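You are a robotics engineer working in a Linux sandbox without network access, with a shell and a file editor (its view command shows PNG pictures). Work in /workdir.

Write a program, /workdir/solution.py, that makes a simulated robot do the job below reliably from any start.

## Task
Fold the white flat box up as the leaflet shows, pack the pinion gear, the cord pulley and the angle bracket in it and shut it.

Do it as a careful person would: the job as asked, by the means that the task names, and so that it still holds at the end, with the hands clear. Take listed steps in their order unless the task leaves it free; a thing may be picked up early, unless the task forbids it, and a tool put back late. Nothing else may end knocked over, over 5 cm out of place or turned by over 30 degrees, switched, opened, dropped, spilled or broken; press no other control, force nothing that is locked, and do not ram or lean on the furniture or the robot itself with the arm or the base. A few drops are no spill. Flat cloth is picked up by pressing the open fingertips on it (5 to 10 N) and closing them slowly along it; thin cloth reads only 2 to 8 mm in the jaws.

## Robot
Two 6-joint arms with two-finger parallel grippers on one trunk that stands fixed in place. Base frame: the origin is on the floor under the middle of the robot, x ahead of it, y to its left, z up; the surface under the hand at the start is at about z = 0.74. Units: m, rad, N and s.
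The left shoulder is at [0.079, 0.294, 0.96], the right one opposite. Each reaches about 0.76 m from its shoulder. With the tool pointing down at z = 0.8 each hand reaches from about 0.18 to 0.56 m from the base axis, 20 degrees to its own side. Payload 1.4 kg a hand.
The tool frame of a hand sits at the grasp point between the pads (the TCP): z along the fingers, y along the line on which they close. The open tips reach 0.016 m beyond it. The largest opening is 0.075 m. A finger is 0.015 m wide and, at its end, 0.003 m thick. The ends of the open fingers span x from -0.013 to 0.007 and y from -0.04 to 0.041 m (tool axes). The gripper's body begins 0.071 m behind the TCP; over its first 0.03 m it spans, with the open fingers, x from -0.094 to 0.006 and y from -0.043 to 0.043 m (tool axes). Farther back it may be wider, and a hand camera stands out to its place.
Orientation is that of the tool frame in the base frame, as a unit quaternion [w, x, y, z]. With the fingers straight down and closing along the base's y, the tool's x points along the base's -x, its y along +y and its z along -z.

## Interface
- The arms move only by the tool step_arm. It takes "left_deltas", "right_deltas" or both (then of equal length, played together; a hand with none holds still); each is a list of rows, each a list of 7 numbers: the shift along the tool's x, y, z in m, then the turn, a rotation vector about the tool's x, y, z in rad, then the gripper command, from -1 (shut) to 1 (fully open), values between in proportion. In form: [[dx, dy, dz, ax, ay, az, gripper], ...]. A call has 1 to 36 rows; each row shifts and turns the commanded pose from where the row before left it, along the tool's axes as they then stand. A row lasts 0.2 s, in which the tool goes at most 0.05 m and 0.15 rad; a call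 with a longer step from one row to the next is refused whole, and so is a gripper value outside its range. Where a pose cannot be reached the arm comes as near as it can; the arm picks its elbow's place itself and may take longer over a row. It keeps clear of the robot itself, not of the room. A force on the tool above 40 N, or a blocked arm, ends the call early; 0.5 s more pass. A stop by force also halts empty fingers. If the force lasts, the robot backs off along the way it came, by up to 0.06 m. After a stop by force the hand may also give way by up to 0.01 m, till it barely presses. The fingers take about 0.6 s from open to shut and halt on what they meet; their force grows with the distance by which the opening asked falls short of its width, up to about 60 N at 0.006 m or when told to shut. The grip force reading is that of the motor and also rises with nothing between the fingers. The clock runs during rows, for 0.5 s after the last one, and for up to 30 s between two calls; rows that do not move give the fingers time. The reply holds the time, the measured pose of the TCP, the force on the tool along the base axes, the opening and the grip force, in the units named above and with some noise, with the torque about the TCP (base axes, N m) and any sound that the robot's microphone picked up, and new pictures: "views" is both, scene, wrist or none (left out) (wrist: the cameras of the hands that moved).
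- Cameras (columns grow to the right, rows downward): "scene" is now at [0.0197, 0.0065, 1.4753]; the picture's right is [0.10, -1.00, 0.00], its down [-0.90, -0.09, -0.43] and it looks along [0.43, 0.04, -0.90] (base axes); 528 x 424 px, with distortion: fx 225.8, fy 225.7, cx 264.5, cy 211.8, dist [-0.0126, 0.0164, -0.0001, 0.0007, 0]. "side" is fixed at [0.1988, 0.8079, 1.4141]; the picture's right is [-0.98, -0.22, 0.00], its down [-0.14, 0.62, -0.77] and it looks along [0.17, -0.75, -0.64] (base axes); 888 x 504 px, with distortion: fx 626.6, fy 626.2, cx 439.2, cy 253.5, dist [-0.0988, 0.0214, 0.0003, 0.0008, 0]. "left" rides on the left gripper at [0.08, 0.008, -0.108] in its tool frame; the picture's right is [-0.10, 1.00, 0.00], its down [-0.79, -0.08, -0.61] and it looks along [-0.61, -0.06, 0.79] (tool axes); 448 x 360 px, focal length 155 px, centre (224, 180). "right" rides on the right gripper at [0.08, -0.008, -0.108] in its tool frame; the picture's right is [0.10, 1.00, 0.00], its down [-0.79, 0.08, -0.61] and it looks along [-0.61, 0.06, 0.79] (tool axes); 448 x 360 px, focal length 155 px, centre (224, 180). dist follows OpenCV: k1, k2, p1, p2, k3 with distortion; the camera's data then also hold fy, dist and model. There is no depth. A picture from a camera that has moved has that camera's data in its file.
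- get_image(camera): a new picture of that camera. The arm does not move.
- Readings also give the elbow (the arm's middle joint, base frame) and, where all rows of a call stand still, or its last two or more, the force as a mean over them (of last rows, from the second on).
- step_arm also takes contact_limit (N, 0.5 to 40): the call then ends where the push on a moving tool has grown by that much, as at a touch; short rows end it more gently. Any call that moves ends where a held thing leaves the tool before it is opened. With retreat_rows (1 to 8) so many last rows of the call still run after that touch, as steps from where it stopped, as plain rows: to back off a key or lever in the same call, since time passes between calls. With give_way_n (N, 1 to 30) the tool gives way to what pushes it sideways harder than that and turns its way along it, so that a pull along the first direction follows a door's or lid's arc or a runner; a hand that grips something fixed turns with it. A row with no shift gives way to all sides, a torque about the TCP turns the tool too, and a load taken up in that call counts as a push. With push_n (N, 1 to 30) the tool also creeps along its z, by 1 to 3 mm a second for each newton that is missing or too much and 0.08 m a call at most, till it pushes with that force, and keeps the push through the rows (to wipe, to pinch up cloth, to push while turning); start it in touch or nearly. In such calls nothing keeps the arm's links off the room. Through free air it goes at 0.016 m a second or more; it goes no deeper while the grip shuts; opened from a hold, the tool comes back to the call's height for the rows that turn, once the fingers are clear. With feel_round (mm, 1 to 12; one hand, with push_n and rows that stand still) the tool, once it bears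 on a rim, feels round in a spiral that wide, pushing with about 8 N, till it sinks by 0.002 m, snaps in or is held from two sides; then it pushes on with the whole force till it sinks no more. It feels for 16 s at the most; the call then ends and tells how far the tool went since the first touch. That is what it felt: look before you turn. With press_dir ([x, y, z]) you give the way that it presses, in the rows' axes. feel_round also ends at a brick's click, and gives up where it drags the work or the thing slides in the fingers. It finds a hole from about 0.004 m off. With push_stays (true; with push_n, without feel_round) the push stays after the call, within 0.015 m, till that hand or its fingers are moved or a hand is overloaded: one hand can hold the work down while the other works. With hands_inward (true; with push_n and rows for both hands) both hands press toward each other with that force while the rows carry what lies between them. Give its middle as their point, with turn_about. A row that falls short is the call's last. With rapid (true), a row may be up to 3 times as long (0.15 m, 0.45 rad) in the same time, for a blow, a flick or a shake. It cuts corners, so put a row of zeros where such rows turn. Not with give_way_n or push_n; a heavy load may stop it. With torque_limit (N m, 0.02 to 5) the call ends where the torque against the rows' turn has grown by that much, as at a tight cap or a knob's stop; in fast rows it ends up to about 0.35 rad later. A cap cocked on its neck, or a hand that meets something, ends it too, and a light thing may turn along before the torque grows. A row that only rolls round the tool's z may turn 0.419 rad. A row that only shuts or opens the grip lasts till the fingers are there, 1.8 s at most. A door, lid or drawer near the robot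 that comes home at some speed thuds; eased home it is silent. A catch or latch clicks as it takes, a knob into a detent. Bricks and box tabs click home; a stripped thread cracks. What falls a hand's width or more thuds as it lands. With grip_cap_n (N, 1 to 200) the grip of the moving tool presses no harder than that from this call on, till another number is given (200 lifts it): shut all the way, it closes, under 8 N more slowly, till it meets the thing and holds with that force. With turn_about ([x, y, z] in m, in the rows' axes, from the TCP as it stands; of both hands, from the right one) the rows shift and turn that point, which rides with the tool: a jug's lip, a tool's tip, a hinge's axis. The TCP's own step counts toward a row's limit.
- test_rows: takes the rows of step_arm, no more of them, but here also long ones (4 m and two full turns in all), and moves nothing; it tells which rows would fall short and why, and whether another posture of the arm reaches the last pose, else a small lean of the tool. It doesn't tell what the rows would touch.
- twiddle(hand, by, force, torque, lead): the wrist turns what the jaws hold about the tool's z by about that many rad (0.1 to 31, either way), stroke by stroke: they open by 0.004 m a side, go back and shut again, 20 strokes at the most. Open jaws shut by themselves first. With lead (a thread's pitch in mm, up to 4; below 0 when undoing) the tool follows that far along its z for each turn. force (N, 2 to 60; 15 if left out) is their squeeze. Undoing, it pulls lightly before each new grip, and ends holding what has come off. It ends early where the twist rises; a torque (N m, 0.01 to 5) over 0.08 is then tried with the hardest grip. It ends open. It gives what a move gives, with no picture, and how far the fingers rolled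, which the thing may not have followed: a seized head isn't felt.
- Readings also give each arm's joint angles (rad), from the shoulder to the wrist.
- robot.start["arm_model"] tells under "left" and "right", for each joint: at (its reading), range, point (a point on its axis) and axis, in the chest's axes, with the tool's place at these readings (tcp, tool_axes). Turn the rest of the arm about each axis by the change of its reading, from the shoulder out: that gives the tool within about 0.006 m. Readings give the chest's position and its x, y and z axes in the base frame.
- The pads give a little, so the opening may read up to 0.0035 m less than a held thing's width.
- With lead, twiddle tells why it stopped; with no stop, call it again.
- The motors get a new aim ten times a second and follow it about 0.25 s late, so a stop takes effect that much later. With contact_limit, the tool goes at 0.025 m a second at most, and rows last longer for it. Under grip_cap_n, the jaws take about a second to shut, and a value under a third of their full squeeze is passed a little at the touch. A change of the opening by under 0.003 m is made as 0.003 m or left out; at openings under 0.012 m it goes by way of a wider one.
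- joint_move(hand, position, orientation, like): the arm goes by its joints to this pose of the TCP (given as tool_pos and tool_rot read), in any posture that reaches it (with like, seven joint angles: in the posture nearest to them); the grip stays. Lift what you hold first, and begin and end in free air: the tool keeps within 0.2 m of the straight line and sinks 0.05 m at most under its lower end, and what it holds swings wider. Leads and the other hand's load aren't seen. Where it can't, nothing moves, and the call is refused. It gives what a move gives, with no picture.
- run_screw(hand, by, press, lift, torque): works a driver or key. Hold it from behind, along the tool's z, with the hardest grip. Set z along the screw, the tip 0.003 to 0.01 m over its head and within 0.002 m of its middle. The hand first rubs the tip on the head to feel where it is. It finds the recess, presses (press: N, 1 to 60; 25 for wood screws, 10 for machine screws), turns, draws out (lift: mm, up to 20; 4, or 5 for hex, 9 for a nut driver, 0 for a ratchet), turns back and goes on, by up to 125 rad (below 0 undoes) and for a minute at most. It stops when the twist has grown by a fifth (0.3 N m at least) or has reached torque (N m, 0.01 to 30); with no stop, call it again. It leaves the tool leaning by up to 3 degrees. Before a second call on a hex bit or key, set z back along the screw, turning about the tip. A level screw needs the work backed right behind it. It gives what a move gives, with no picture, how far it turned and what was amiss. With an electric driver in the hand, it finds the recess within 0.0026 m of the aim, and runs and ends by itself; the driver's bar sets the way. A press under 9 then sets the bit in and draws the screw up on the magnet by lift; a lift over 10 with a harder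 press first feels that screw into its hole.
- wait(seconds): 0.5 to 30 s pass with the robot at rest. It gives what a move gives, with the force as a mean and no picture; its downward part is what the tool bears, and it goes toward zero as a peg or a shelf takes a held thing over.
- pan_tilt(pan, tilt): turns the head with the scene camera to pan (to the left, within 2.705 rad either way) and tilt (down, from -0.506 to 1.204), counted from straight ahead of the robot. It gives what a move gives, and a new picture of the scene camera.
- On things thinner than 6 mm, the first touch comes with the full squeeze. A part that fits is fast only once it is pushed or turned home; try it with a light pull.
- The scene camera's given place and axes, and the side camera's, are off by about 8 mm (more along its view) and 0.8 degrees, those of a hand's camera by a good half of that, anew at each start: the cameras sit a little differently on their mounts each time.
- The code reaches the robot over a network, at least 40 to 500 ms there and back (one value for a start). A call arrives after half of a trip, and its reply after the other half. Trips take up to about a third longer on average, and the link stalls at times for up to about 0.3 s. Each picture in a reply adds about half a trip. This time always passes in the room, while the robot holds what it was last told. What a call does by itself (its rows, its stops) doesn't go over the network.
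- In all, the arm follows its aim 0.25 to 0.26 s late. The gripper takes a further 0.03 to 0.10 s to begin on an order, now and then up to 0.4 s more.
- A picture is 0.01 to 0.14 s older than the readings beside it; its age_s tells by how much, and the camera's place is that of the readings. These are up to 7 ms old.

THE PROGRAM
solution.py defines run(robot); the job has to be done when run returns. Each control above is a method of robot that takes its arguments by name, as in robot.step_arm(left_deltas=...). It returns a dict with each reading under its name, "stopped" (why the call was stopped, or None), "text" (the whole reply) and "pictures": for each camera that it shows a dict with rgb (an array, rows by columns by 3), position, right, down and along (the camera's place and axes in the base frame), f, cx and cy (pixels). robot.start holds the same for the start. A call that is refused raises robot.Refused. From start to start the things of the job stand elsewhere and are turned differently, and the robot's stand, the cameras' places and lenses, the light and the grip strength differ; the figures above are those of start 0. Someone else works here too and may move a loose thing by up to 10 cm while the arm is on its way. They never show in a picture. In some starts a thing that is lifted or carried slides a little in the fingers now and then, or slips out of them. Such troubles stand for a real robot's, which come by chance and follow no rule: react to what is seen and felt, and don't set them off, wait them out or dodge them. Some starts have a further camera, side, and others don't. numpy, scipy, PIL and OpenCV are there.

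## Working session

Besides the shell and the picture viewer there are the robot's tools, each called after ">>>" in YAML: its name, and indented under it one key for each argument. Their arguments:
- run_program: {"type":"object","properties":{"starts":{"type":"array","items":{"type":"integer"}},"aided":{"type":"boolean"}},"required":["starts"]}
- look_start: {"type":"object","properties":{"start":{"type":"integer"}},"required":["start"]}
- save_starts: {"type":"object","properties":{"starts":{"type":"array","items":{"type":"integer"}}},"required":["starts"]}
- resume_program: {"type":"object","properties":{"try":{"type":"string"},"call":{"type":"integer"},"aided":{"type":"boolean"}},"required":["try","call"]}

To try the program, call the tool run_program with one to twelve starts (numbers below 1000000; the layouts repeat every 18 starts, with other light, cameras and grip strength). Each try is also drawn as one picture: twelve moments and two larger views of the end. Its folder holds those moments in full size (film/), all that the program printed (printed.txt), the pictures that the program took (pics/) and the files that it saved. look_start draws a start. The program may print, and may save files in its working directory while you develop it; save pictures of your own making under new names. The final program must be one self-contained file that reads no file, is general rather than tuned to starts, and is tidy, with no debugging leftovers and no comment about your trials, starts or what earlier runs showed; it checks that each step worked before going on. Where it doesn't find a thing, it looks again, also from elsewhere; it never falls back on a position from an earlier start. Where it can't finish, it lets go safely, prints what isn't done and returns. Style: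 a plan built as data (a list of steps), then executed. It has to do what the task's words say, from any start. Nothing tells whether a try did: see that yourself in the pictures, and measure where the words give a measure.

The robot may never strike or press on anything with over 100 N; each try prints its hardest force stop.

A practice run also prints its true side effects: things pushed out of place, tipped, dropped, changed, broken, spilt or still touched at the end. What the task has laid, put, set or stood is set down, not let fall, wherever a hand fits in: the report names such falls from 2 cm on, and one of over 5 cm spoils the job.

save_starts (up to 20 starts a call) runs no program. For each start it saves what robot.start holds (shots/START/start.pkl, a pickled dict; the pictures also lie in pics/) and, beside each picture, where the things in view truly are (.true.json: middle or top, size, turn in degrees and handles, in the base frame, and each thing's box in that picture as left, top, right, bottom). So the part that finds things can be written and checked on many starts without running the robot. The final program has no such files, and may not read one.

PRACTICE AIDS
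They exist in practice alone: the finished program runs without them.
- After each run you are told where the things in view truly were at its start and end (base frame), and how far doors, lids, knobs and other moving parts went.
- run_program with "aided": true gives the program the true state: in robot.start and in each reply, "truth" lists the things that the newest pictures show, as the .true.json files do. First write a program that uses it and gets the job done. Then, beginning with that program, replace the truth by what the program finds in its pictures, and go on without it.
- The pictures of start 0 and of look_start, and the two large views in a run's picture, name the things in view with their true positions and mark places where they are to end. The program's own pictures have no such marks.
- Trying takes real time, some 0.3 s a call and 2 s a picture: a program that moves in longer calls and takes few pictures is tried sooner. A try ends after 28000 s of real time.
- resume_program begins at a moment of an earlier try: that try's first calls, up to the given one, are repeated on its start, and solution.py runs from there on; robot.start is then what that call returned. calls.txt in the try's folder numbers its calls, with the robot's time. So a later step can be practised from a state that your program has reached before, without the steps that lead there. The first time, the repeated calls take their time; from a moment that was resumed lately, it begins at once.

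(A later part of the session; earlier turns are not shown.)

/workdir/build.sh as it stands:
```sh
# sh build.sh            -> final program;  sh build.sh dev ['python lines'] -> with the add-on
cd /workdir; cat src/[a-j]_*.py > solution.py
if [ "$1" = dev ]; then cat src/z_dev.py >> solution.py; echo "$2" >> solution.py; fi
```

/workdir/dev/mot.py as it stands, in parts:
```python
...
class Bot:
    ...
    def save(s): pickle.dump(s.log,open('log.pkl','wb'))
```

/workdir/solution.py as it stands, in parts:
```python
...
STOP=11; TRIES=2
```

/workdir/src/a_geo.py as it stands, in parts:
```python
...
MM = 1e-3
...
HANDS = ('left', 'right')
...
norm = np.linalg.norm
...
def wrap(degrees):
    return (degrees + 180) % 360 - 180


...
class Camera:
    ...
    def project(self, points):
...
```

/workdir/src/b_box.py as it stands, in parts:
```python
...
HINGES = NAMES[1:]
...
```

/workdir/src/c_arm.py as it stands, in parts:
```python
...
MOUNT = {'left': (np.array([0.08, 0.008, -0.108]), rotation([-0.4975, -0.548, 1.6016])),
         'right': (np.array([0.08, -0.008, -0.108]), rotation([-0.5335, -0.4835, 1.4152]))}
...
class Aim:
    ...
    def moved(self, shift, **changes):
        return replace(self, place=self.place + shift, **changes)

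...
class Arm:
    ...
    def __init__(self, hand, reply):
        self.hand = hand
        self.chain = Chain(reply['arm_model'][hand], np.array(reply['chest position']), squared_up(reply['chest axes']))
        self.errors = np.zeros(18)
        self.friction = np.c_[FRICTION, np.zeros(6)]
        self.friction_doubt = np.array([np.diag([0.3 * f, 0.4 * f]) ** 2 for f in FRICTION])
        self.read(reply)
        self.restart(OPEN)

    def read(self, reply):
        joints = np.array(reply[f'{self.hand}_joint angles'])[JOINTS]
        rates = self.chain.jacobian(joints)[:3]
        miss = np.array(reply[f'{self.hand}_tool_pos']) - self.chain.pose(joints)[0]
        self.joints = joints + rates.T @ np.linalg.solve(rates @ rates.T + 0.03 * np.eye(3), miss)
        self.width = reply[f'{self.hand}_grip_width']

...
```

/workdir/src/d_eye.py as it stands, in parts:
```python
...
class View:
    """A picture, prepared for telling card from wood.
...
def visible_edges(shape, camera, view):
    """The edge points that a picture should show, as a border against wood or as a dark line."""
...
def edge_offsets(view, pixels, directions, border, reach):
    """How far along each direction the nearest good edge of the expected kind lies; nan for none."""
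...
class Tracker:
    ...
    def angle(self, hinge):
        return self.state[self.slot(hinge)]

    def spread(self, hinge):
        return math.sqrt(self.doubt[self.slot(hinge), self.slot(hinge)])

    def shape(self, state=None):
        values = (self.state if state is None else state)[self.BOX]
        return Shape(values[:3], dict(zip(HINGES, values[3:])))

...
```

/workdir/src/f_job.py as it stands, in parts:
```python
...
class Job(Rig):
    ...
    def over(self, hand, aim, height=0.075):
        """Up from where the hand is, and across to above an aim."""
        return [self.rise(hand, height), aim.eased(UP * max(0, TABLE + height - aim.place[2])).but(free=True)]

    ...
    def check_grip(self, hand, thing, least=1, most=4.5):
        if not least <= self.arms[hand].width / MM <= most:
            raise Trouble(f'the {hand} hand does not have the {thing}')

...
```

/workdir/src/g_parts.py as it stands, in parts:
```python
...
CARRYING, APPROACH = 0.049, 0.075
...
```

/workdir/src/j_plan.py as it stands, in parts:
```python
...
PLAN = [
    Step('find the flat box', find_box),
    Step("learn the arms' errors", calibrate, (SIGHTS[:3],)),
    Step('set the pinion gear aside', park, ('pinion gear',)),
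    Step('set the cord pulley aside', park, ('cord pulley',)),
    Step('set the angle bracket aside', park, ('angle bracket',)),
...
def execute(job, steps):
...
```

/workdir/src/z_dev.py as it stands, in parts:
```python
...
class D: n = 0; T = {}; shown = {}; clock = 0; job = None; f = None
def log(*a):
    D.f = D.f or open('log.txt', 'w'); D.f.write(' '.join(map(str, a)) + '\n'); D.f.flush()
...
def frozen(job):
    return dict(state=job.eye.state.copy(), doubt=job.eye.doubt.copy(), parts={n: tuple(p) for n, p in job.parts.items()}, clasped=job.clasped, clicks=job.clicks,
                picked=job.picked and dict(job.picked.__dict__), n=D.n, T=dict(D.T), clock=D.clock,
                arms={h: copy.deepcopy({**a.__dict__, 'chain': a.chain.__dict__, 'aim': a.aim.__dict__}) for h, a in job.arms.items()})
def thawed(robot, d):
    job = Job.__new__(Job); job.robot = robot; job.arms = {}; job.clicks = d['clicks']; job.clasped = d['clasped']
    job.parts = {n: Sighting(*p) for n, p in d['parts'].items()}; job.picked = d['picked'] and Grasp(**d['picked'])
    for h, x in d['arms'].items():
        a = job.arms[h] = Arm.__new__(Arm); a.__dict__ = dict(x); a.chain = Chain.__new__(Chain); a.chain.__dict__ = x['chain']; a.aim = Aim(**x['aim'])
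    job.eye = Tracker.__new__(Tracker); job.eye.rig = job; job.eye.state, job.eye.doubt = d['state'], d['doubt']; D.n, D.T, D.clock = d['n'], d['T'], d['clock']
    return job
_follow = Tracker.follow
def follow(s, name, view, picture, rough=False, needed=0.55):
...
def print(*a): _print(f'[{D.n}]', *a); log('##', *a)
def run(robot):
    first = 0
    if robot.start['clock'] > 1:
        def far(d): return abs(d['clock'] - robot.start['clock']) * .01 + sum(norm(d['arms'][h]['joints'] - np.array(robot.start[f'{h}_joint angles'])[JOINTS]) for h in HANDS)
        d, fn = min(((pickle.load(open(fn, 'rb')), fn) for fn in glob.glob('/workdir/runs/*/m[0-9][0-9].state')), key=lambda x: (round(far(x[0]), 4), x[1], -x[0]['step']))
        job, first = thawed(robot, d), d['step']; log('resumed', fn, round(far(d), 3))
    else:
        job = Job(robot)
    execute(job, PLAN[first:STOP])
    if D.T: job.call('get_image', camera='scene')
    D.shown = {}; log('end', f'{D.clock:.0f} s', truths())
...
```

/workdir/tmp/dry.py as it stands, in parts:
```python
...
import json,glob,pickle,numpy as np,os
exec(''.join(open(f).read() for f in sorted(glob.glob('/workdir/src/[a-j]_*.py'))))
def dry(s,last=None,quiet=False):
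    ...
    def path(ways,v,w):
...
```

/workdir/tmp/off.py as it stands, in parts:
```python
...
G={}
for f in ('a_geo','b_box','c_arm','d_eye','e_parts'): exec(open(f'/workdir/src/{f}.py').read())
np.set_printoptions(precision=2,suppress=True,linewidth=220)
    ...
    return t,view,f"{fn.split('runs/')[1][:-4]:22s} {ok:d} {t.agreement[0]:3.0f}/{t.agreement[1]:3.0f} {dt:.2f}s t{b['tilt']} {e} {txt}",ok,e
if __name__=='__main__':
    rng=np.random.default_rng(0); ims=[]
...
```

```bash
cd /workdir; cat runs/064_start1/log.txt
```

```text
== 0 find the flat box (call 0, 0 s)
  2   see s ok 64/64 d[-2 0 -2] e[0 18 1] box[288 94]-93 gear[313 309 751] pulley[418 -144 750] bracket[197 -146 751]
  2   see s ok 65/66 d[-8 -5 16] e[14 25 1] 
== 1 learn the arms' errors (call 2, 2 s)
  4   see l ok 117/119 d[-8 -15 0] e[6 10 0] 
  6   see l ok 101/108 d[1 -6 0] e[7 4 1] 
  8   see l ok 103/116 d[0 0 0] e[7 4 1] 
 10   see r ok 104/110 d[-3 -2 -1] e[4 1 0] 
 12   see r ok 107/109 d[0 -1 0] e[3 1 0] 
 14   see r ok 102/103 d[0 0 0] e[3 0 0] 
 16   see s ok 64/64 d[0 0 0] e[3 0 0] 
== 2 set the pinion gear aside (call 16, 29 s)
      part gear [318 310 0] m0.86 [313 309 -137]
      part pulley [421 -144 0] m0.76 [418 -144 -120]
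      part bracket [202 -145 -126] m0.72 [197 -146 46]
      part gear [317 310 0] m0.91 [313 309 -137]
      part pulley [420 -141 0] m0.75 [418 -144 -120]
      part pulley [420 -149 0] m0.74 [418 -144 -120]
      part bracket [203 -151 44] m0.91 [197 -146 46]
 20 pick l[-219 15 49]w61.2 
      part gear [320 309 0] m0.96 [313 309 -137]
 22 pick l[-216 19 2]w61.2 
 24 carry_over l[-265 17 37]F[-1 -1 1]w39.5 gear[315 357 786]
 25 set_down l[-266 16 2]F[0 -1 -5]w39.5 gear[313 359 751]
 26 set_down l[-266 17 61]F[-1 0 2]w51.3 
      part gear [319 359 0] m0.97 [313 359 -137]
== 3 set the cord pulley aside (call 27, 44 s)
 29 pick r[231 145 49]w58.1 
      part pulley [423 -144 0] m0.96 [418 -144 -120]
 31 pick r[234 143 2]w58.1 
 33 carry_over r[452 52 37]F[1 0 -1]w36.9 pulley[317 -356 787]
 34 set_down r[452 49 1]F[1 -1 -8]w36.9 pulley[315 -356 750]
 35 set_down r[449 57 66]F[1 0 2]w49.0 
      part pulley [319 -359 0] m0.96 [315 -355 -135]
== 4 set the angle bracket aside (call 36, 62 s)
 37 pick r[244 -69 53]w49.0 bracket[167 -234 751]
      part bracket [174 -237 -118] m0.48 [167 -234 49]
## Could not set the angle bracket aside: the angle bracket is no longer there
 39 let_go l[-196 1 192]F[0 0 1]w67.3 r[227 -49 96]F[0 2 3]w65.0 
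 41   see s ok 64/64 d[0 0 0] e[3 0 0] 
      part gear [318 361 0] m0.90 [313 359 -137]
      part pulley [318 -354 0] m0.77 [315 -355 -135]
      part gear [317 358 0] m0.92 [313 359 -137]
      part pulley [320 -359 0] m0.92 [315 -355 -135]
      part bracket [175 -237 46] m0.67 [167 -234 49]
 45 vantages l[-68 65 210]w67.3 r[249 82 213]w65.0 
      part gear [318 361 0] m0.89 [313 359 -137]
      part pulley [318 -354 0] m0.77 [315 -355 -135]
      part gear [317 362 0] m0.97 [313 359 -137]
      part pulley [319 -357 0] m0.92 [315 -355 -135]
 49 vantages l[-53 5 210]w67.3 r[244 24 212]w65.0 
      part gear [317 361 0] m0.89 [313 359 -137]
      part pulley [318 -354 0] m0.77 [315 -355 -135]
      part bracket [174 -237 -128] m0.61 [167 -234 49]
 53 vantages l[-291 115 211]w67.3 r[468 153 210]w65.0 
      part gear [318 361 0] m0.90 [313 359 -137]
      part pulley [318 -354 0] m0.78 [315 -355 -135]
      part gear [319 358 0] m0.69 [313 359 -137]
      part pulley [320 -359 0] m0.95 [315 -355 -135]
## Could not set the angle bracket aside: there is no way to take the angle bracket
## Not done: set the angle bracket aside; bring the box before the robot; refine the arms' errors; stand the right side up; stand the left side up; turn the right ears in; turn the left ears in.
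 57 let_go l[-292 116 211]F[0 0 0]w74.9 r[468 153 210]F[0 0 0]w74.9 
end 90 s box[288 94]-93 gear[313 359 751] pulley[315 -355 750] bracket[167 -234 751]
```

```bash
cd /workdir; cat > tmp/ed.py <<'E'
def sub(f,a,b):
    f='/workdir/'+(f if '/' in f else f'src/{f}.py'); s=open(f).read(); assert s.count(a)==1,(f,a,s.count(a)); open(f,'w').write(s.replace(a,b))
E
python3 - <<'E'
import sys; sys.path.insert(0,'/workdir/tmp'); from ed import sub
sub('g_parts',"""            grips += [(x, y, wrap(yaw + turn), 0.0415, 25) for turn in (90, 270)]
""","""            grips += [(x, y, wrap(yaw + turn), 0.0415, 25) for turn in (90, 270)]
            grips += [(x, y, face, 0.048, 70) for face in (0, -15, 15)]
""")
sub('g_parts',"""        if not seen or seen.match < 0.5:
""","""        if not seen:
""")
sub('g_parts',"""                and math.hypot(grasp.x - last.x, grasp.y - last.y) < 0.02):""","""                and math.hypot(grasp.x - last.x, grasp.y - last.y) < 0.02 and seen.match > 0.55):""")
sub('g_parts',"job.check_grip(hand, name, 15, 50)","job.check_grip(hand, name, 15, 53)")
sub('g_parts',"start.width / MM - 6, 50)","start.width / MM - 6, 53)")
E
sh build.sh dev 'STOP=11; TRIES=2'
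```

```text
(no output)
```

>>> resume_program:
  try: "064_start1"
  call: 36
  aided: true

```text
start 1: the program ran to its end; ended at 99 s after 28 calls; force stops 0; side effects: none; picture: runs/065_start1/film.png
truly, at the start (base frame, m): white flat box middle [0.288, 0.094, 0.741], turned -93.0 degrees; pinion gear middle [0.313, 0.309, 0.751], turned -137.0 degrees; white flat box inside top [0.29, 0.094, 0.743], turned -93.0 degrees; cord pulley middle [0.418, -0.144, 0.75], turned -120.0 degrees; angle bracket middle [0.197, -0.146, 0.751], turned 46.0 degrees; white flat box right side middle [0.283, -0.011, 0.741], turned to 0.0 degrees (shut 90.0, open 0.0); white flat box right front ear middle [0.202, -0.007, 0.741], turned to 0.0 degrees (shut 90.0, open 0.0); white flat box right back ear middle [0.364, -0.014, 0.741], turned to 0.0 degrees (shut 90.0, open 0.0); white flat box left side middle [0.293, 0.199, 0.741], turned to 0.0 degrees (shut 90.0, open 0.0); white flat box front wall middle [0.207, 0.098, 0.741], turned to -0.0 degrees (shut 90.0, open 0.0); white flat box wall top middle [0.185, 0.099, 0.741], turned to -0.0 degrees (shut 90.0, open 0.0); white flat box back wall middle [0.369, 0.09, 0.741], turned to -0.0 degrees (shut 90.0, open 0.0); white flat box left front ear middle [0.211, 0.202, 0.741], turned to 0.0 degrees (shut 90.0, open 0.0); white flat box left back ear middle [0.373, 0.195, 0.741], turned to 0.0 degrees (shut 90.0, open 0.0); white flat box right lid wing middle [0.443, -0.009, 0.741], turned to 0.0 degrees (shut 90.0, open 0.0); white flat box inner wall middle [0.164, 0.1, 0.741], turned to 0.0 degrees (shut 90.0, open 0.0)
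truly, at the end (base frame, m): white flat box middle [0.288, 0.094, 0.741], turned -93.0 degrees; pinion gear middle [0.313, 0.359, 0.751], turned -137.0 degrees; white flat box inside top [0.29, 0.094, 0.743], turned -93.0 degrees; cord pulley middle [0.315, -0.355, 0.75], turned -135.0 degrees; angle bracket middle [0.167, -0.234, 0.751], turned 49.0 degrees; white flat box left side middle [0.293, 0.199, 0.741], turned to 0.0 degrees (shut 90.0, open 0.0); white flat box left front ear middle [0.211, 0.202, 0.741], turned to 0.0 degrees (shut 90.0, open 0.0); white flat box left back ear middle [0.373, 0.195, 0.741], turned to 0.0 degrees (shut 90.0, open 0.0); white flat box left lid wing middle [0.452, 0.182, 0.741], turned to 0.0 degrees (shut 90.0, open 0.0); white flat box front wall middle [0.207, 0.098, 0.741], turned to -0.0 degrees (shut 90.0, open 0.0); white flat box back wall middle [0.369, 0.09, 0.741], turned to -0.0 degrees (shut 90.0, open 0.0); white flat box wall top middle [0.185, 0.099, 0.741], turned to -0.0 degrees (shut 90.0, open 0.0); white flat box inner wall middle [0.164, 0.1, 0.741], turned to 0.0 degrees (shut 90.0, open 0.0); white flat box lid middle [0.445, 0.087, 0.741], turned to -0.0 degrees (shut 90.0, open 0.0); white flat box right side middle [0.283, -0.011, 0.741], turned to 0.0 degrees (shut 90.0, open 0.0); white flat box right back ear middle [0.364, -0.014, 0.741], turned to 0.0 degrees (shut 90.0, open 0.0)
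truly, parts that move: white flat box right side turns from 90 (shut) to 0 (open) degrees: 0 at the start, 0 to 0 on the way, 0 at the end; white flat box right front ear turns from 90 (shut) to 0 (open) degrees: 0 at the start, 0 to 0 on the way, 0 at the end; white flat box right back ear turns from 90 (shut) to 0 (open) degrees: 0 at the start, 0 to 0 on the way, 0 at the end; white flat box left side turns from 90 (shut) to 0 (open) degrees: 0 at the start, 0 to 0 on the way, 0 at the end; white flat box front wall turns from 90 (shut) to 0 (open) degrees: -0 at the start, -0 to -0 on the way, -0 at the end; white flat box wall top turns from 90 (shut) to 0 (open) degrees: -0 at the start, -0 to -0 on the way, -0 at the end; white flat box back wall turns from 90 (shut) to 0 (open) degrees: -0 at the start, -0 to -0 on the way, -0 at the end; white flat box left front ear turns from 90 (shut) to 0 (open) degrees: 0 at the start, 0 to 0 on the way, 0 at the end
[40] Could not set the angle bracket aside: the angle bracket is no longer there
[61] Could not set the angle bracket aside: the angle bracket is no longer there
[61] Not done: set the angle bracket aside; bring the box before the robot; refine the arms' errors; stand the right side up; stand the left side up; turn the right ears in; turn the left ears in.
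```

```bash
cd /workdir; cat runs/065_start1/log.txt
```

```text
resumed /workdir/runs/064_start1/m04.state 0.006
== 4 set the angle bracket aside (call 36, 62 s)
 37 pick r[244 -70 53]w49.0 box[288 94]-93 gear[313 359 751] pulley[315 -355 750] bracket[167 -234 751]
      part bracket [175 -236 -116] m0.49 [167 -234 49]
 39 pick r[334 -92 52]w69.9 
      part bracket None [167 -234 49]
## Could not set the angle bracket aside: the angle bracket is no longer there
 41 let_go l[-196 2 192]F[0 0 1]w67.3 r[332 -75 99]F[1 1 4]w74.9 
 43   see s ok 64/64 d[0 0 0] e[3 0 0] 
      part gear [317 361 0] m0.89 [313 359 -137]
      part pulley [318 -354 0] m0.77 [315 -355 -135]
      part gear [317 358 0] m0.90 [313 359 -137]
      part pulley [319 -359 0] m0.92 [315 -355 -135]
      part bracket [174 -237 46] m0.68 [167 -234 49]
 47 vantages l[-66 65 211]w67.3 r[252 85 211]w74.9 
      part gear [318 361 0] m0.89 [313 359 -137]
      part pulley [318 -354 0] m0.78 [315 -355 -135]
      part gear [318 362 0] m0.97 [313 359 -137]
      part pulley [320 -356 0] m0.91 [315 -355 -135]
 51 vantages l[-57 6 209]w67.3 r[243 21 212]w74.9 
      part gear [317 361 0] m0.89 [313 359 -137]
      part pulley [318 -354 0] m0.77 [315 -355 -135]
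      part gear [317 355 0] m0.79 [313 359 -137]
      part bracket [175 -237 -138] m0.59 [167 -234 49]
 55 vantages l[-294 113 210]w67.3 r[471 151 212]w74.9 
      part gear [318 361 0] m0.90 [313 359 -137]
      part pulley [317 -354 0] m0.77 [315 -355 -135]
      part gear [319 358 0] m0.70 [313 359 -137]
      part pulley [320 -359 0] m0.94 [315 -355 -135]
 60 pick r[336 -95 51]w68.8 
      part bracket None [167 -234 49]
## Could not set the angle bracket aside: the angle bracket is no longer there
## Not done: set the angle bracket aside; bring the box before the robot; refine the arms' errors; stand the right side up; stand the left side up; turn the right ears in; turn the left ears in.
 62 let_go l[-194 1 189]F[-1 0 0]w74.9 r[334 -83 96]F[1 2 5]w74.9 
end 99 s box[288 94]-93 gear[313 359 751] pulley[315 -355 750] bracket[167 -234 751]
```

```bash
cd /workdir; ls runs/065_start1/pics | head -30 | tr '\n' ' '; cat > tmp/pics.py <<'E'
# python3 tmp/pics.py RUN cols scale name...   (name = prefix of a file in pics/, or film/NAME)
import sys,glob; from PIL import Image, ImageDraw
run=glob.glob(f'/workdir/runs/{sys.argv[1]}*')[0]; cols=int(sys.argv[2]); k=float(sys.argv[3]); ims=[]
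for n in sys.argv[4:]:
    for f in sorted(glob.glob(f'{run}/{n}*.png' if '/' in n else f'{run}/pics/{n}*.png')):
        a=Image.open(f).convert('RGB'); a=a.resize((int(a.width*k),int(a.height*k)),Image.LANCZOS); ImageDraw.Draw(a).text((3,3),f.split('/')[-1],fill='red'); ims.append(a)
w=max(a.width for a in ims); h=max(a.height for a in ims); c=Image.new('RGB',(w*min(cols,len(ims)),h*-(-len(ims)//cols)))
for i,a in enumerate(ims): c.paste(a,(w*(i%cols),h*(i//cols)))
c.save('/workdir/tmp/a.png')
E
python3 tmp/pics.py 065 3 1 $(ls runs/065_start1/pics/*.png | head -3 | xargs -n1 basename | cut -c1-3)
```

```text
046_right.json 046_right.png 049_right.json 049_right.png 051_right.json 051_right.png 055_scene.json 055_scene.png 056_scene.json 056_scene.png 057_left.json 057_left.png 058_right.json 058_right.png 060_scene.json 060_scene.png 061_left.json 061_left.png 062_right.json 062_right.png 064_scene.json 064_scene.png 065_left.json 065_left.png 066_right.json 066_right.png 068_scene.json 068_scene.png 069_left.json 069_left.png 
```

View /workdir/tmp/a.png

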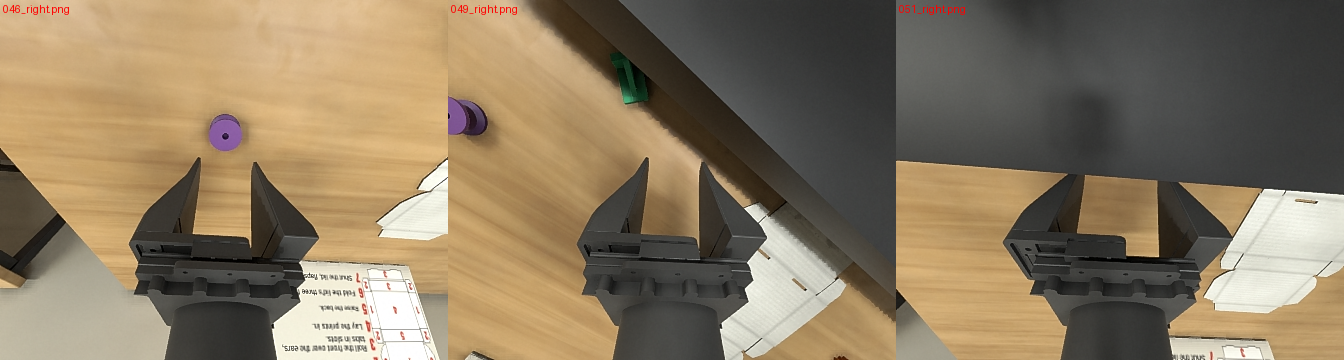

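```bash
cd /workdir; head -5 runs/065_start1/calls.txt; sed -n 36,42p runs/065_start1/calls.txt; python3 - <<'E'
import sys; sys.path.insert(0,'/workdir/tmp'); from ed import sub
sub('g_parts'," < 0.02 and seen.match > 0.55):"," < 0.02):")
sub('g_parts',"""job.over(hand, grasp.aim(APPROACH, 0.022)) + [grasp.aim(CARRYING, 0.022)]})""","""job.over(hand, grasp.lookout(APPROACH)) + [grasp.lookout(CARRYING)]})""")
sub('g_parts',"""    def possible(self""","""    def lookout(self, height):
        \"\"\"The aim above the part, moved out where the robot's platform would hide the part from the camera.\"\"\"
        aim = self.aim(height, 0.022)
        camera = aim.tcp + aim.axes @ MOUNT[self.hand][0]
        return aim.moved([max(0, 0.2 + 1.5 * max(0, 0.2 - self.x) - camera[0]), 0, 0])

    def possible(self""")
sub('z_dev',"""    extra = [l for l""","""    if control == 'get_image': D.pic = (re.findall(r'(\\d+)_\\w+\\.png', r['text']) or ['?'])[0]
    extra = [l for l""")
sub('z_dev',"""log(f'{D.n:3d}   see {name[0]} ""","""log(f'{D.n:3d}   see {name[0]}{D.pic} """)
sub('z_dev',"dict(before, cam=name,","dict(before, pic=D.pic, cam=name,")
E
sh build.sh dev 'STOP=11; TRIES=2'
```

```text
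1 2.5 s step_arm
2 2.8 s get_image
3 5.9 s step_arm
4 6.2 s get_image
5 9.0 s step_arm
36 62.1 s get_image
37 65.4 s step_arm
38 65.7 s get_image
39 68.9 s step_arm
40 69.2 s get_image
41 71.6 s step_arm
42 73.6 s step_arm
```

>>> resume_program:
  try: "064_start1"
  call: 36
  aided: true

```text
start 1: the program ran to its end; ended at 372 s after 122 calls; force stops 0; side effects: none; picture: runs/066_start1/film.png
truly, at the start (base frame, m): white flat box middle [0.288, 0.094, 0.741], turned -93.0 degrees; pinion gear middle [0.313, 0.309, 0.751], turned -137.0 degrees; white flat box inside top [0.29, 0.094, 0.743], turned -93.0 degrees; cord pulley middle [0.418, -0.144, 0.75], turned -120.0 degrees; angle bracket middle [0.197, -0.146, 0.751], turned 46.0 degrees; white flat box right side middle [0.283, -0.011, 0.741], turned to 0.0 degrees (shut 90.0, open 0.0); white flat box right front ear middle [0.202, -0.007, 0.741], turned to 0.0 degrees (shut 90.0, open 0.0); white flat box right back ear middle [0.364, -0.014, 0.741], turned to 0.0 degrees (shut 90.0, open 0.0); white flat box left side middle [0.293, 0.199, 0.741], turned to 0.0 degrees (shut 90.0, open 0.0); white flat box front wall middle [0.207, 0.098, 0.741], turned to -0.0 degrees (shut 90.0, open 0.0); white flat box wall top middle [0.185, 0.099, 0.741], turned to -0.0 degrees (shut 90.0, open 0.0); white flat box back wall middle [0.369, 0.09, 0.741], turned to -0.0 degrees (shut 90.0, open 0.0); white flat box left front ear middle [0.211, 0.202, 0.741], turned to 0.0 degrees (shut 90.0, open 0.0); white flat box left back ear middle [0.373, 0.195, 0.741], turned to 0.0 degrees (shut 90.0, open 0.0); white flat box right lid wing middle [0.443, -0.009, 0.741], turned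 to 0.0 degrees (shut 90.0, open 0.0); white flat box inner wall middle [0.164, 0.1, 0.741], turned to 0.0 degrees (shut 90.0, open 0.0)
truly, at the end (base frame, m): white flat box middle [0.34, -0.001, 0.742], turned -89.0 degrees; pinion gear middle [0.313, 0.359, 0.751], turned -137.0 degrees; white flat box inside top [0.342, -0.001, 0.743], turned -89.0 degrees; cord pulley middle [0.315, -0.355, 0.75], turned -135.0 degrees; angle bracket middle [0.414, -0.352, 0.751], turned 138.0 degrees; white flat box right side middle [0.342, -0.089, 0.76], turned to 86.9 degrees (shut 90.0, open 0.0); white flat box left side middle [0.338, 0.087, 0.76], turned to 85.2 degrees (shut 90.0, open 0.0); white flat box right front ear middle [0.282, -0.067, 0.761], turned to 87.9 degrees (shut 90.0, open 0.0); white flat box left front ear middle [0.279, 0.063, 0.762], turned to 87.9 degrees (shut 90.0, open 0.0); white flat box left back ear middle [0.399, 0.067, 0.762], turned to 87.1 degrees (shut 90.0, open 0.0); white flat box right back ear middle [0.402, -0.066, 0.761], turned to 86.9 degrees (shut 90.0, open 0.0); white flat box left lid wing middle [0.498, 0.098, 0.742], turned to 0.6 degrees (shut 90.0, open 0.0); white flat box right lid wing middle [0.502, -0.093, 0.742], turned to 0.3 degrees (shut 90.0, open 0.0); white flat box front wall middle [0.259, -0.003, 0.742], turned to 1.2 degrees (shut 90.0, open 0.0); white flat box wall top middle [0.237, -0.003, 0.742], turned to -0.0 degrees (shut 90.0, open 0.0); white flat box inner wall middle [0.216, -0.004, 0.743], turned to -0.0 degrees (shut 90.0, open 0.0)
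truly, parts that move: white flat box right side turns from 90 (shut) to 0 (open) degrees: 0 at the start, 0 to 145.8 on the way, 86.9 at the end; white flat box right front ear turns from 90 (shut) to 0 (open) degrees: 0 at the start, -27.8 to 147.7 on the way, 87.9 at the end; white flat box right back ear turns from 90 (shut) to 0 (open) degrees: 0 at the start, -27.8 to 146.1 on the way, 86.9 at the end; white flat box left side turns from 90 (shut) to 0 (open) degrees: 0 at the start, 0 to 144.8 on the way, 85.2 at the end; white flat box front wall turns from 90 (shut) to 0 (open) degrees: -0 at the start, -0 to 2 on the way, 1.2 at the end; white flat box wall top turns from 90 (shut) to 0 (open) degrees: -0 at the start, -0 to -0 on the way, -0 at the end; white flat box back wall turns from 90 (shut) to 0 (open) degrees: -0 at the start, -8.6 to 0.5 on the way, -0.2 at the end; white flat box left front ear turns from 90 (shut) to 0 (open) degrees: 0 at the start, -25.1 to 147.5 on the way, 87.9 at the end
[100] Could not stand the left side up: the left side stands at 92 degrees
[157] The box is folded, packed and shut.
```

```bash
cd /workdir; cat runs/066_start1/log.txt
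```

```text
resumed /workdir/runs/064_start1/m04.state 0.006
== 4 set the angle bracket aside (call 36, 62 s)
 37 pick r[244 -62 53]w49.0 box[288 94]-93 gear[313 359 751] pulley[315 -355 750] bracket[167 -234 751]
      part bracket [175 -237 -120] m0.50 [167 -234 49]
 39 pick r[331 -15 52]w69.9 
      part bracket [173 -238 -132] m0.63 [167 -234 49]
 41 pick r[337 -107 3]w69.9 
 43 carry_over r[436 151 39]F[0 1 0]w49.0 bracket[415 -340 786]
 44 set_down r[448 150 5]F[2 1 -5]w49.0 bracket[414 -352 751]
 45 set_down r[426 156 69]F[-3 -1 4]w61.2 
      part bracket [419 -353 138] m0.96 [414 -352 138]
== 5 bring the box before the robot (call 46, 84 s)
 47 drag l[-78 46 62]w0.0 r[75 55 67]w0.0 
 48   see r? ok 109/115 d[-1 0 0] e[2 0 0] 
 49 drag l[-78 45 5]F[0 0 -11]w0.0 r[82 51 4]F[-1 -1 -10]w0.0 
      dz l -2.1
      dz r -1.4
 50 drag l[24 120 4]F[0 0 -5]w0.0 r[185 130 2]F[0 0 1]w0.0 box[343 10]-94
 52   see s? ok 74/75 d[-6 10 -4] e[3 0 0] 
== 6 refine the arms' errors (call 52, 98 s)
 54   see l? ok 157/161 d[0 0 0] e[3 0 0] 
 56   see l? ok 98/113 d[1 -1 0] e[4 -1 0] 
 58   see l? ok 108/111 d[0 0 0] e[4 -1 0] 
 60   see r? ok 158/160 d[-1 0 0] e[3 -1 0] 
 62   see r? ok 100/113 d[0 0 0] e[4 -1 0] 
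 64   see r? ok 108/109 d[0 0 0] e[3 -1 0] 
 66   see s? ok 75/75 d[0 0 0] e[3 -1 0] 
== 7 stand the right side up (call 66, 122 s)
 67 bite r[74 -32 38]w61.2 
 68   see r? ok 103/108 d[0 0 0] e[3 -1 0] 
 69 bite r[78 -31 3]F[-1 -1 -24]w61.2 
      dz r -0.4
 70 bite r[76 -31 3]F[-1 -1 -24]w46.0 
 71 bite r[79 -33 2]F[-1 0 -19]w35.7 rs=24
 72 bite r[72 -29 36]F[0 0 0]w57.8 rs=18
 73   see r? ok 91/94 d[2 -1 -1] e[5 -3 0] rs~16/4(18) 
 74 stand_side r[134 1 5]w27.7 
 75 hold l[-19 -3 75]F[1 0 0]w0.0 
 76   see l? ok 90/110 d[-2 1 0] e[2 -2 -1] 
 77 hold l[-20 0 6]F[2 0 -24]w0.0 
      dz l -3.3
 78   see r? ok 84/91 d[2 -1 0] e[5 -3 0] 
 79 stand_side l[-20 -2 4]F[4 0 -23]w0.0 r[63 -4 21]F[-4 1 -14]w27.4 rs=141 rbe=-13 rfe=-13
 81 stand_side l[-20 -2 4]F[2 -1 -24]w0.0 r[97 -1 70]F[0 0 1]w27.7 rs=87
 82   see r? ok 73/82 d[0 0 0] e[5 -3 0] rs~86/1(87) rbe~-10/10(-13) rfe~-13/1(-13) 
== 8 stand the left side up (call 83, 171 s)
 84 bite l[-74 -30 41]w61.6 box[343 15]-95
 85   see l? ok 115/136 d[-1 5 -1] e[5 -2 0] rbe~-13/2(-13) 
 86 bite l[-77 -30 4]F[0 0 -22]w61.2 
      dz l -0.6
 87 bite l[-77 -31 3]F[0 0 -21]w47.1 box[344 18]-95
 88 bite l[-79 -34 4]F[1 1 -18]w40.3 ls=46
 89 bite l[-74 -29 32]F[0 0 -2]w57.8 box[344 14]-94 ls=19
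 90   see l? ok 110/118 d[1 1 1] e[5 -1 -1] ls~17/4(19) 
 91 stand_side l[-137 0 4]w27.7 
 92 hold r[18 1 76]F[-1 0 0]w0.0 
 93   see r? ok 101/104 d[-3 0 1] e[3 -1 0] 
 94 hold r[22 0 5]F[-2 0 -22]w0.0 
      dz r -1.5
 95   see l? ok 68/97 d[3 0 0] e[6 0 0] 
 96 stand_side l[-63 -1 20]F[4 0 -13]w27.4 r[22 -2 4]F[-4 -1 -22]w0.0 ls=140 lbe=-11 lfe=-11
 98 stand_side l[-92 -4 66]F[-2 0 4]w27.7 r[22 -2 4]F[-2 -1 -23]w0.0 ls=86
 99   see l? ok 55/88 d[2 -17 -3] e[8 -17 -3] ls~92/9(86) lbe~-10/10(-11) lfe~-7/2(-11) rs~92/1(87) 
## Could not stand the left side up: the left side stands at 92 degrees
101 let_go l[-284 -82 190]F[-1 -1 -2]w43.7 r[291 -22 191]F[1 0 2]w16.0 box[343 10]-94
102   see s? ok 75/78 d[-5 11 3] e[4 -2 0] ls~86/2(86) lbe~-7/5(-11) 
== 9 turn the right ears in (call 102, 220 s)
103 take_side r[84 15 67]w33.1 
104   see r? ok 90/99 d[1 -1 0] e[5 -2 0] 
105 take_side r[87 13 21]w33.1 
106 take_side r[87 14 19]F[0 0 -1]w1.9 rs=91
107 carry r[94 24 20]F[0 0 -1]w1.9 box[347 3]-90
108 carry r[87 13 66]F[0 -1 5]w25.1 rs=87
109   see r? ok 88/95 d[2 2 0] e[7 -1 0] 
110 hold l[-54 139 75]F[0 0 1]w0.0 
111   see l? ok 69/106 d[-4 -3 -1] e[3 -3 -1] 
112 hold l[-57 140 3]F[0 0 -10]w0.0 
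      dz l -0.2
113 fold_ear r[96 85 63]w31.2 
114   see r? ok 84/107 d[0 6 -1] e[3 2 -1] ls~91/1(86) 
115 fold_ear r[95 88 20]w31.2 
116 fold_ear r[99 88 18]F[-1 0 -3]w2.3 rs=80 rbe=-16
117 fold_ear r[78 42 25]F[0 -1 0]w2.3 bw=-6 l=5 rs=81 rbe=146
119 fold_ear r[59 60 63]F[0 -1 5]w22.0 bw=-2 l=1 rs=87 rbe=87
120   see r? ok 134/143 d[0 -2 1] e[4 0 0] rbe~85/2(87) 
121 fold_ear r[94 -87 64]w47.9 
122   see r? ok 95/101 d[-2 -1 0] e[2 -1 0] 
123 fold_ear r[94 -88 17]w47.9 
124 fold_ear r[75 -82 23]F[-1 0 -2]w1.9 box[345 -8]-88 bw=0 rs=79 rfe=48
125 fold_ear r[74 -29 23]F[0 -1 -2]w2.3 box[340 -1]-91 t1 bw=-5 l=4 rfe=148
127 fold_ear r[61 -58 65]F[-1 -1 2]w22.0 box[342 -4]-90 bw=-0 l=0 rs=87 rfe=88
128   see r? ok 106/108 d[-3 -7 0] e[3 -1 0] rfe~91/2(88) 
== 10 turn the left ears in (call 129, 297 s)
130 take_side r[89 15 65]w31.9 
131   see r? ok 84/101 d[3 3 0] e[7 2 0] 
132 take_side r[88 16 22]w31.9 
133 take_side r[88 16 21]F[0 0 -2]w1.9 box[341 -2]-90 rs=91
134 carry r[86 20 21]F[0 0 0]w1.9 box[344 1]-90
135 carry r[87 16 66]F[0 -1 2]w25.1 rs=87
136   see r? ok 88/98 d[-1 2 0] e[7 1 0] 
137 hold r[57 136 77]F[1 0 3]w0.0 
138   see r? ok 101/105 d[-1 -3 0] e[6 -3 0] 
139 hold r[59 138 3]F[0 0 -10]w0.0 
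      dz r -0.2
140 fold_ear l[-90 84 64]w30.0 
141   see l? ok 74/93 d[0 -3 -1] e[7 -6 -1] 
142 fold_ear l[-91 89 22]w30.0 
143 fold_ear l[-97 87 20]F[1 1 -1]w2.3 box[344 -1]-90 ls=80 lbe=-8
144 fold_ear l[-75 34 25]F[0 1 0]w2.3 lbe=146
146 fold_ear l[-59 59 61]F[0 0 4]w22.0 ls=86 lbe=87
147   see l? ok 98/152 d[-2 1 1] e[5 -4 0] lbe~84/2(87) 
148 fold_ear l[-93 -86 64]w48.3 
149   see l? NO 45/101 d[0 0 0] e[5 -4 0] 
150   see s? ok 37/38 d[-1 2 0] e[4 -2 0] 
151 fold_ear l[-93 -86 20]w48.3 
152 fold_ear l[-66 -77 27]F[0 0 -4]w2.3 box[346 4]-91 ls=76 lfe=51
153 fold_ear l[-65 -30 25]F[-2 0 -1]w2.3 box[340 -4]-87 t2 lfe=147 bw=-9 fw=2 l=7
155 fold_ear l[-56 -59 65]F[0 0 3]w22.0 box[341 -1]-89 ls=85 lfe=88 bw=-0 l=0
156   see l? ok 67/111 d[-2 -1 1] e[5 -2 0] lfe~91/2(88) 
## The box is folded, packed and shut.
end 372 s box[340 -1]-89 gear[313 359 751] pulley[315 -355 750] bracket[414 -352 751] ls=85 lbe=87 lfe=88 rs=87 rbe=87 rfe=88
```

```bash
cd /workdir
python3 - <<'E'
import sys; sys.path.insert(0,'/workdir/tmp'); from ed import sub
sub('z_dev',"""    if control == 'get_image': D.pic = (re.findall(r'(\\d+)_\\w+\\.png', r['text']) or ['?'])[0]
""","")
sub('z_dev',"see {name[0]}{D.pic} ","see {name[0]} ")
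sub('z_dev',"dict(before, pic=D.pic, cam=name,","dict(before, cam=name,")
sub('z_dev',"""    execute(job, PLAN[first:STOP])
""","""    execute(job, PLAN[first:STOP])
    if STOP: pickle.dump(dict(frozen(job), step=STOP), open(f'm{STOP:02d}.state', 'wb')); log(f'== {STOP} (call {D.n})')
""")
E
cat > tmp/refit.py <<'E'
# python3 tmp/refit.py RUN N...  : refits saved looks with the present src, draws prior (blue) and fit (green found / red missed)
import sys,glob,json,pickle,os
exec(''.join(open(f).read() for f in sorted(glob.glob('/workdir/src/[a-j]_*.py'))))
np.set_printoptions(precision=1,suppress=True,linewidth=200)
_src=open('/workdir/src/z_dev.py').read()
class D: pass
exec(_src[_src.index('def thawed'):_src.index('_follow =')])
_cache={}
def load(run,n):
    run=run if os.path.isdir(run) else glob.glob(f'/workdir/runs/{run}*')[0]; d=pickle.load(open(f'{run}/{n:03d}.look','rb')); job=thawed(None,d); cam=d['cam']
    if run not in _cache:
        looks=sorted(glob.glob(f'{run}/*.look')); _cache[run]={}
        for c in ('scene',*HANDS): _cache[run][c]=[(f,json.load(open(f))) for f in sorted(glob.glob(f'{run}/pics/*_{c}.json'))]
    c=[(norm(np.array(j['position'])-d['picture']['position'])+abs(j.get('age_s',0)-d['picture'].get('age_s',0)),abs(int(os.path.basename(f)[:3])-n*1.2),f) for f,j in _cache[run][cam]]
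    f=min(c)[2]; pic=dict(d['picture'],rgb=cv2.imread(f[:-4]+'png')[:,:,::-1].copy())
    return job,d,pic,View(pic['rgb'],job.eye.camera(cam,pic)[0],job)
def miss(job,d):
    b=d['T'].get('white flat box'); return (job.eye.pose-[*b['centre'][:2],b['yaw']])*[1e3,1e3,1] if b else job.eye.pose*[1e3,1e3,1]
if __name__=='__main__':
    ims=[]; K=2
    for n in map(int,sys.argv[2:]):
        job,d,pic,view=load(sys.argv[1],n); eye=job.eye; im=cv2.resize(pic['rgb'],None,fx=K,fy=K,interpolation=cv2.INTER_CUBIC); m0=miss(job,d)
        for p in view.camera.project(visible_edges(eye.shape(),view.camera,view)[0]): cv2.circle(im,tuple(np.int32(p*K)),1,(0,0,255),-1)
        sd=np.sqrt(np.diag(eye.doubt))[eye.POSE]*[1e3,1e3,1]
        ok=eye.follow(d['cam'],view,pic,d['rough'],needed=0); pts,_,dirs,_,border,_,_=visible_edges(eye.shape(),view.camera,view); px=view.camera.project(pts)
        off=edge_offsets(view,px+eye.state[-1]*border[:,None]*dirs,dirs,border,np.full(len(px),1.5))
        for p,o,b in zip(px,off,border): cv2.circle(im,tuple(np.int32(p*K)),2 if b else 1,(0,200,0) if np.isfinite(o) else (255,0,0),-1)
        print(n,d['cam'],'wood %.2f'%view.wood,'sd',sd,m0,'->',miss(job,d),np.round(eye.agreement),{h:(round(eye.angle(h)),round(eye.spread(h)),round(d['T'][h]['now']) if h in d['T'] else None) for h in HINGES if h in d['T'] and abs(eye.angle(h)-d['T'][h]['now'])>4})
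        ims.append(cv2.resize(im,(896,720)))
    while len(ims)>1 and len(ims)%2: ims.append(ims[0]*0)
    cv2.imwrite('/workdir/tmp/a.png',(ims[0] if len(ims)==1 else np.vstack([np.hstack(ims[i:i+2]) for i in range(0,len(ims),2)]))[:,:,::-1])
E
python3 tmp/refit.py 066 99 149
```

```text
99 left wood 0.52 sd [5.3 5.3 2.1] [ 6.1 -0.3 -0.1] -> [  7.7 -17.1  -2.7] [55. 88.] {'left side': (92, 9, 86), 'right side': (92, 1, 87)}
149 left wood 0.56 sd [3.4 3.5 1.3] [ 4.9 -3.5 -0.1] -> [ 5.7 -3.8 -0.3] [ 45. 101.] {'left side': (91, 2, 86)}
```

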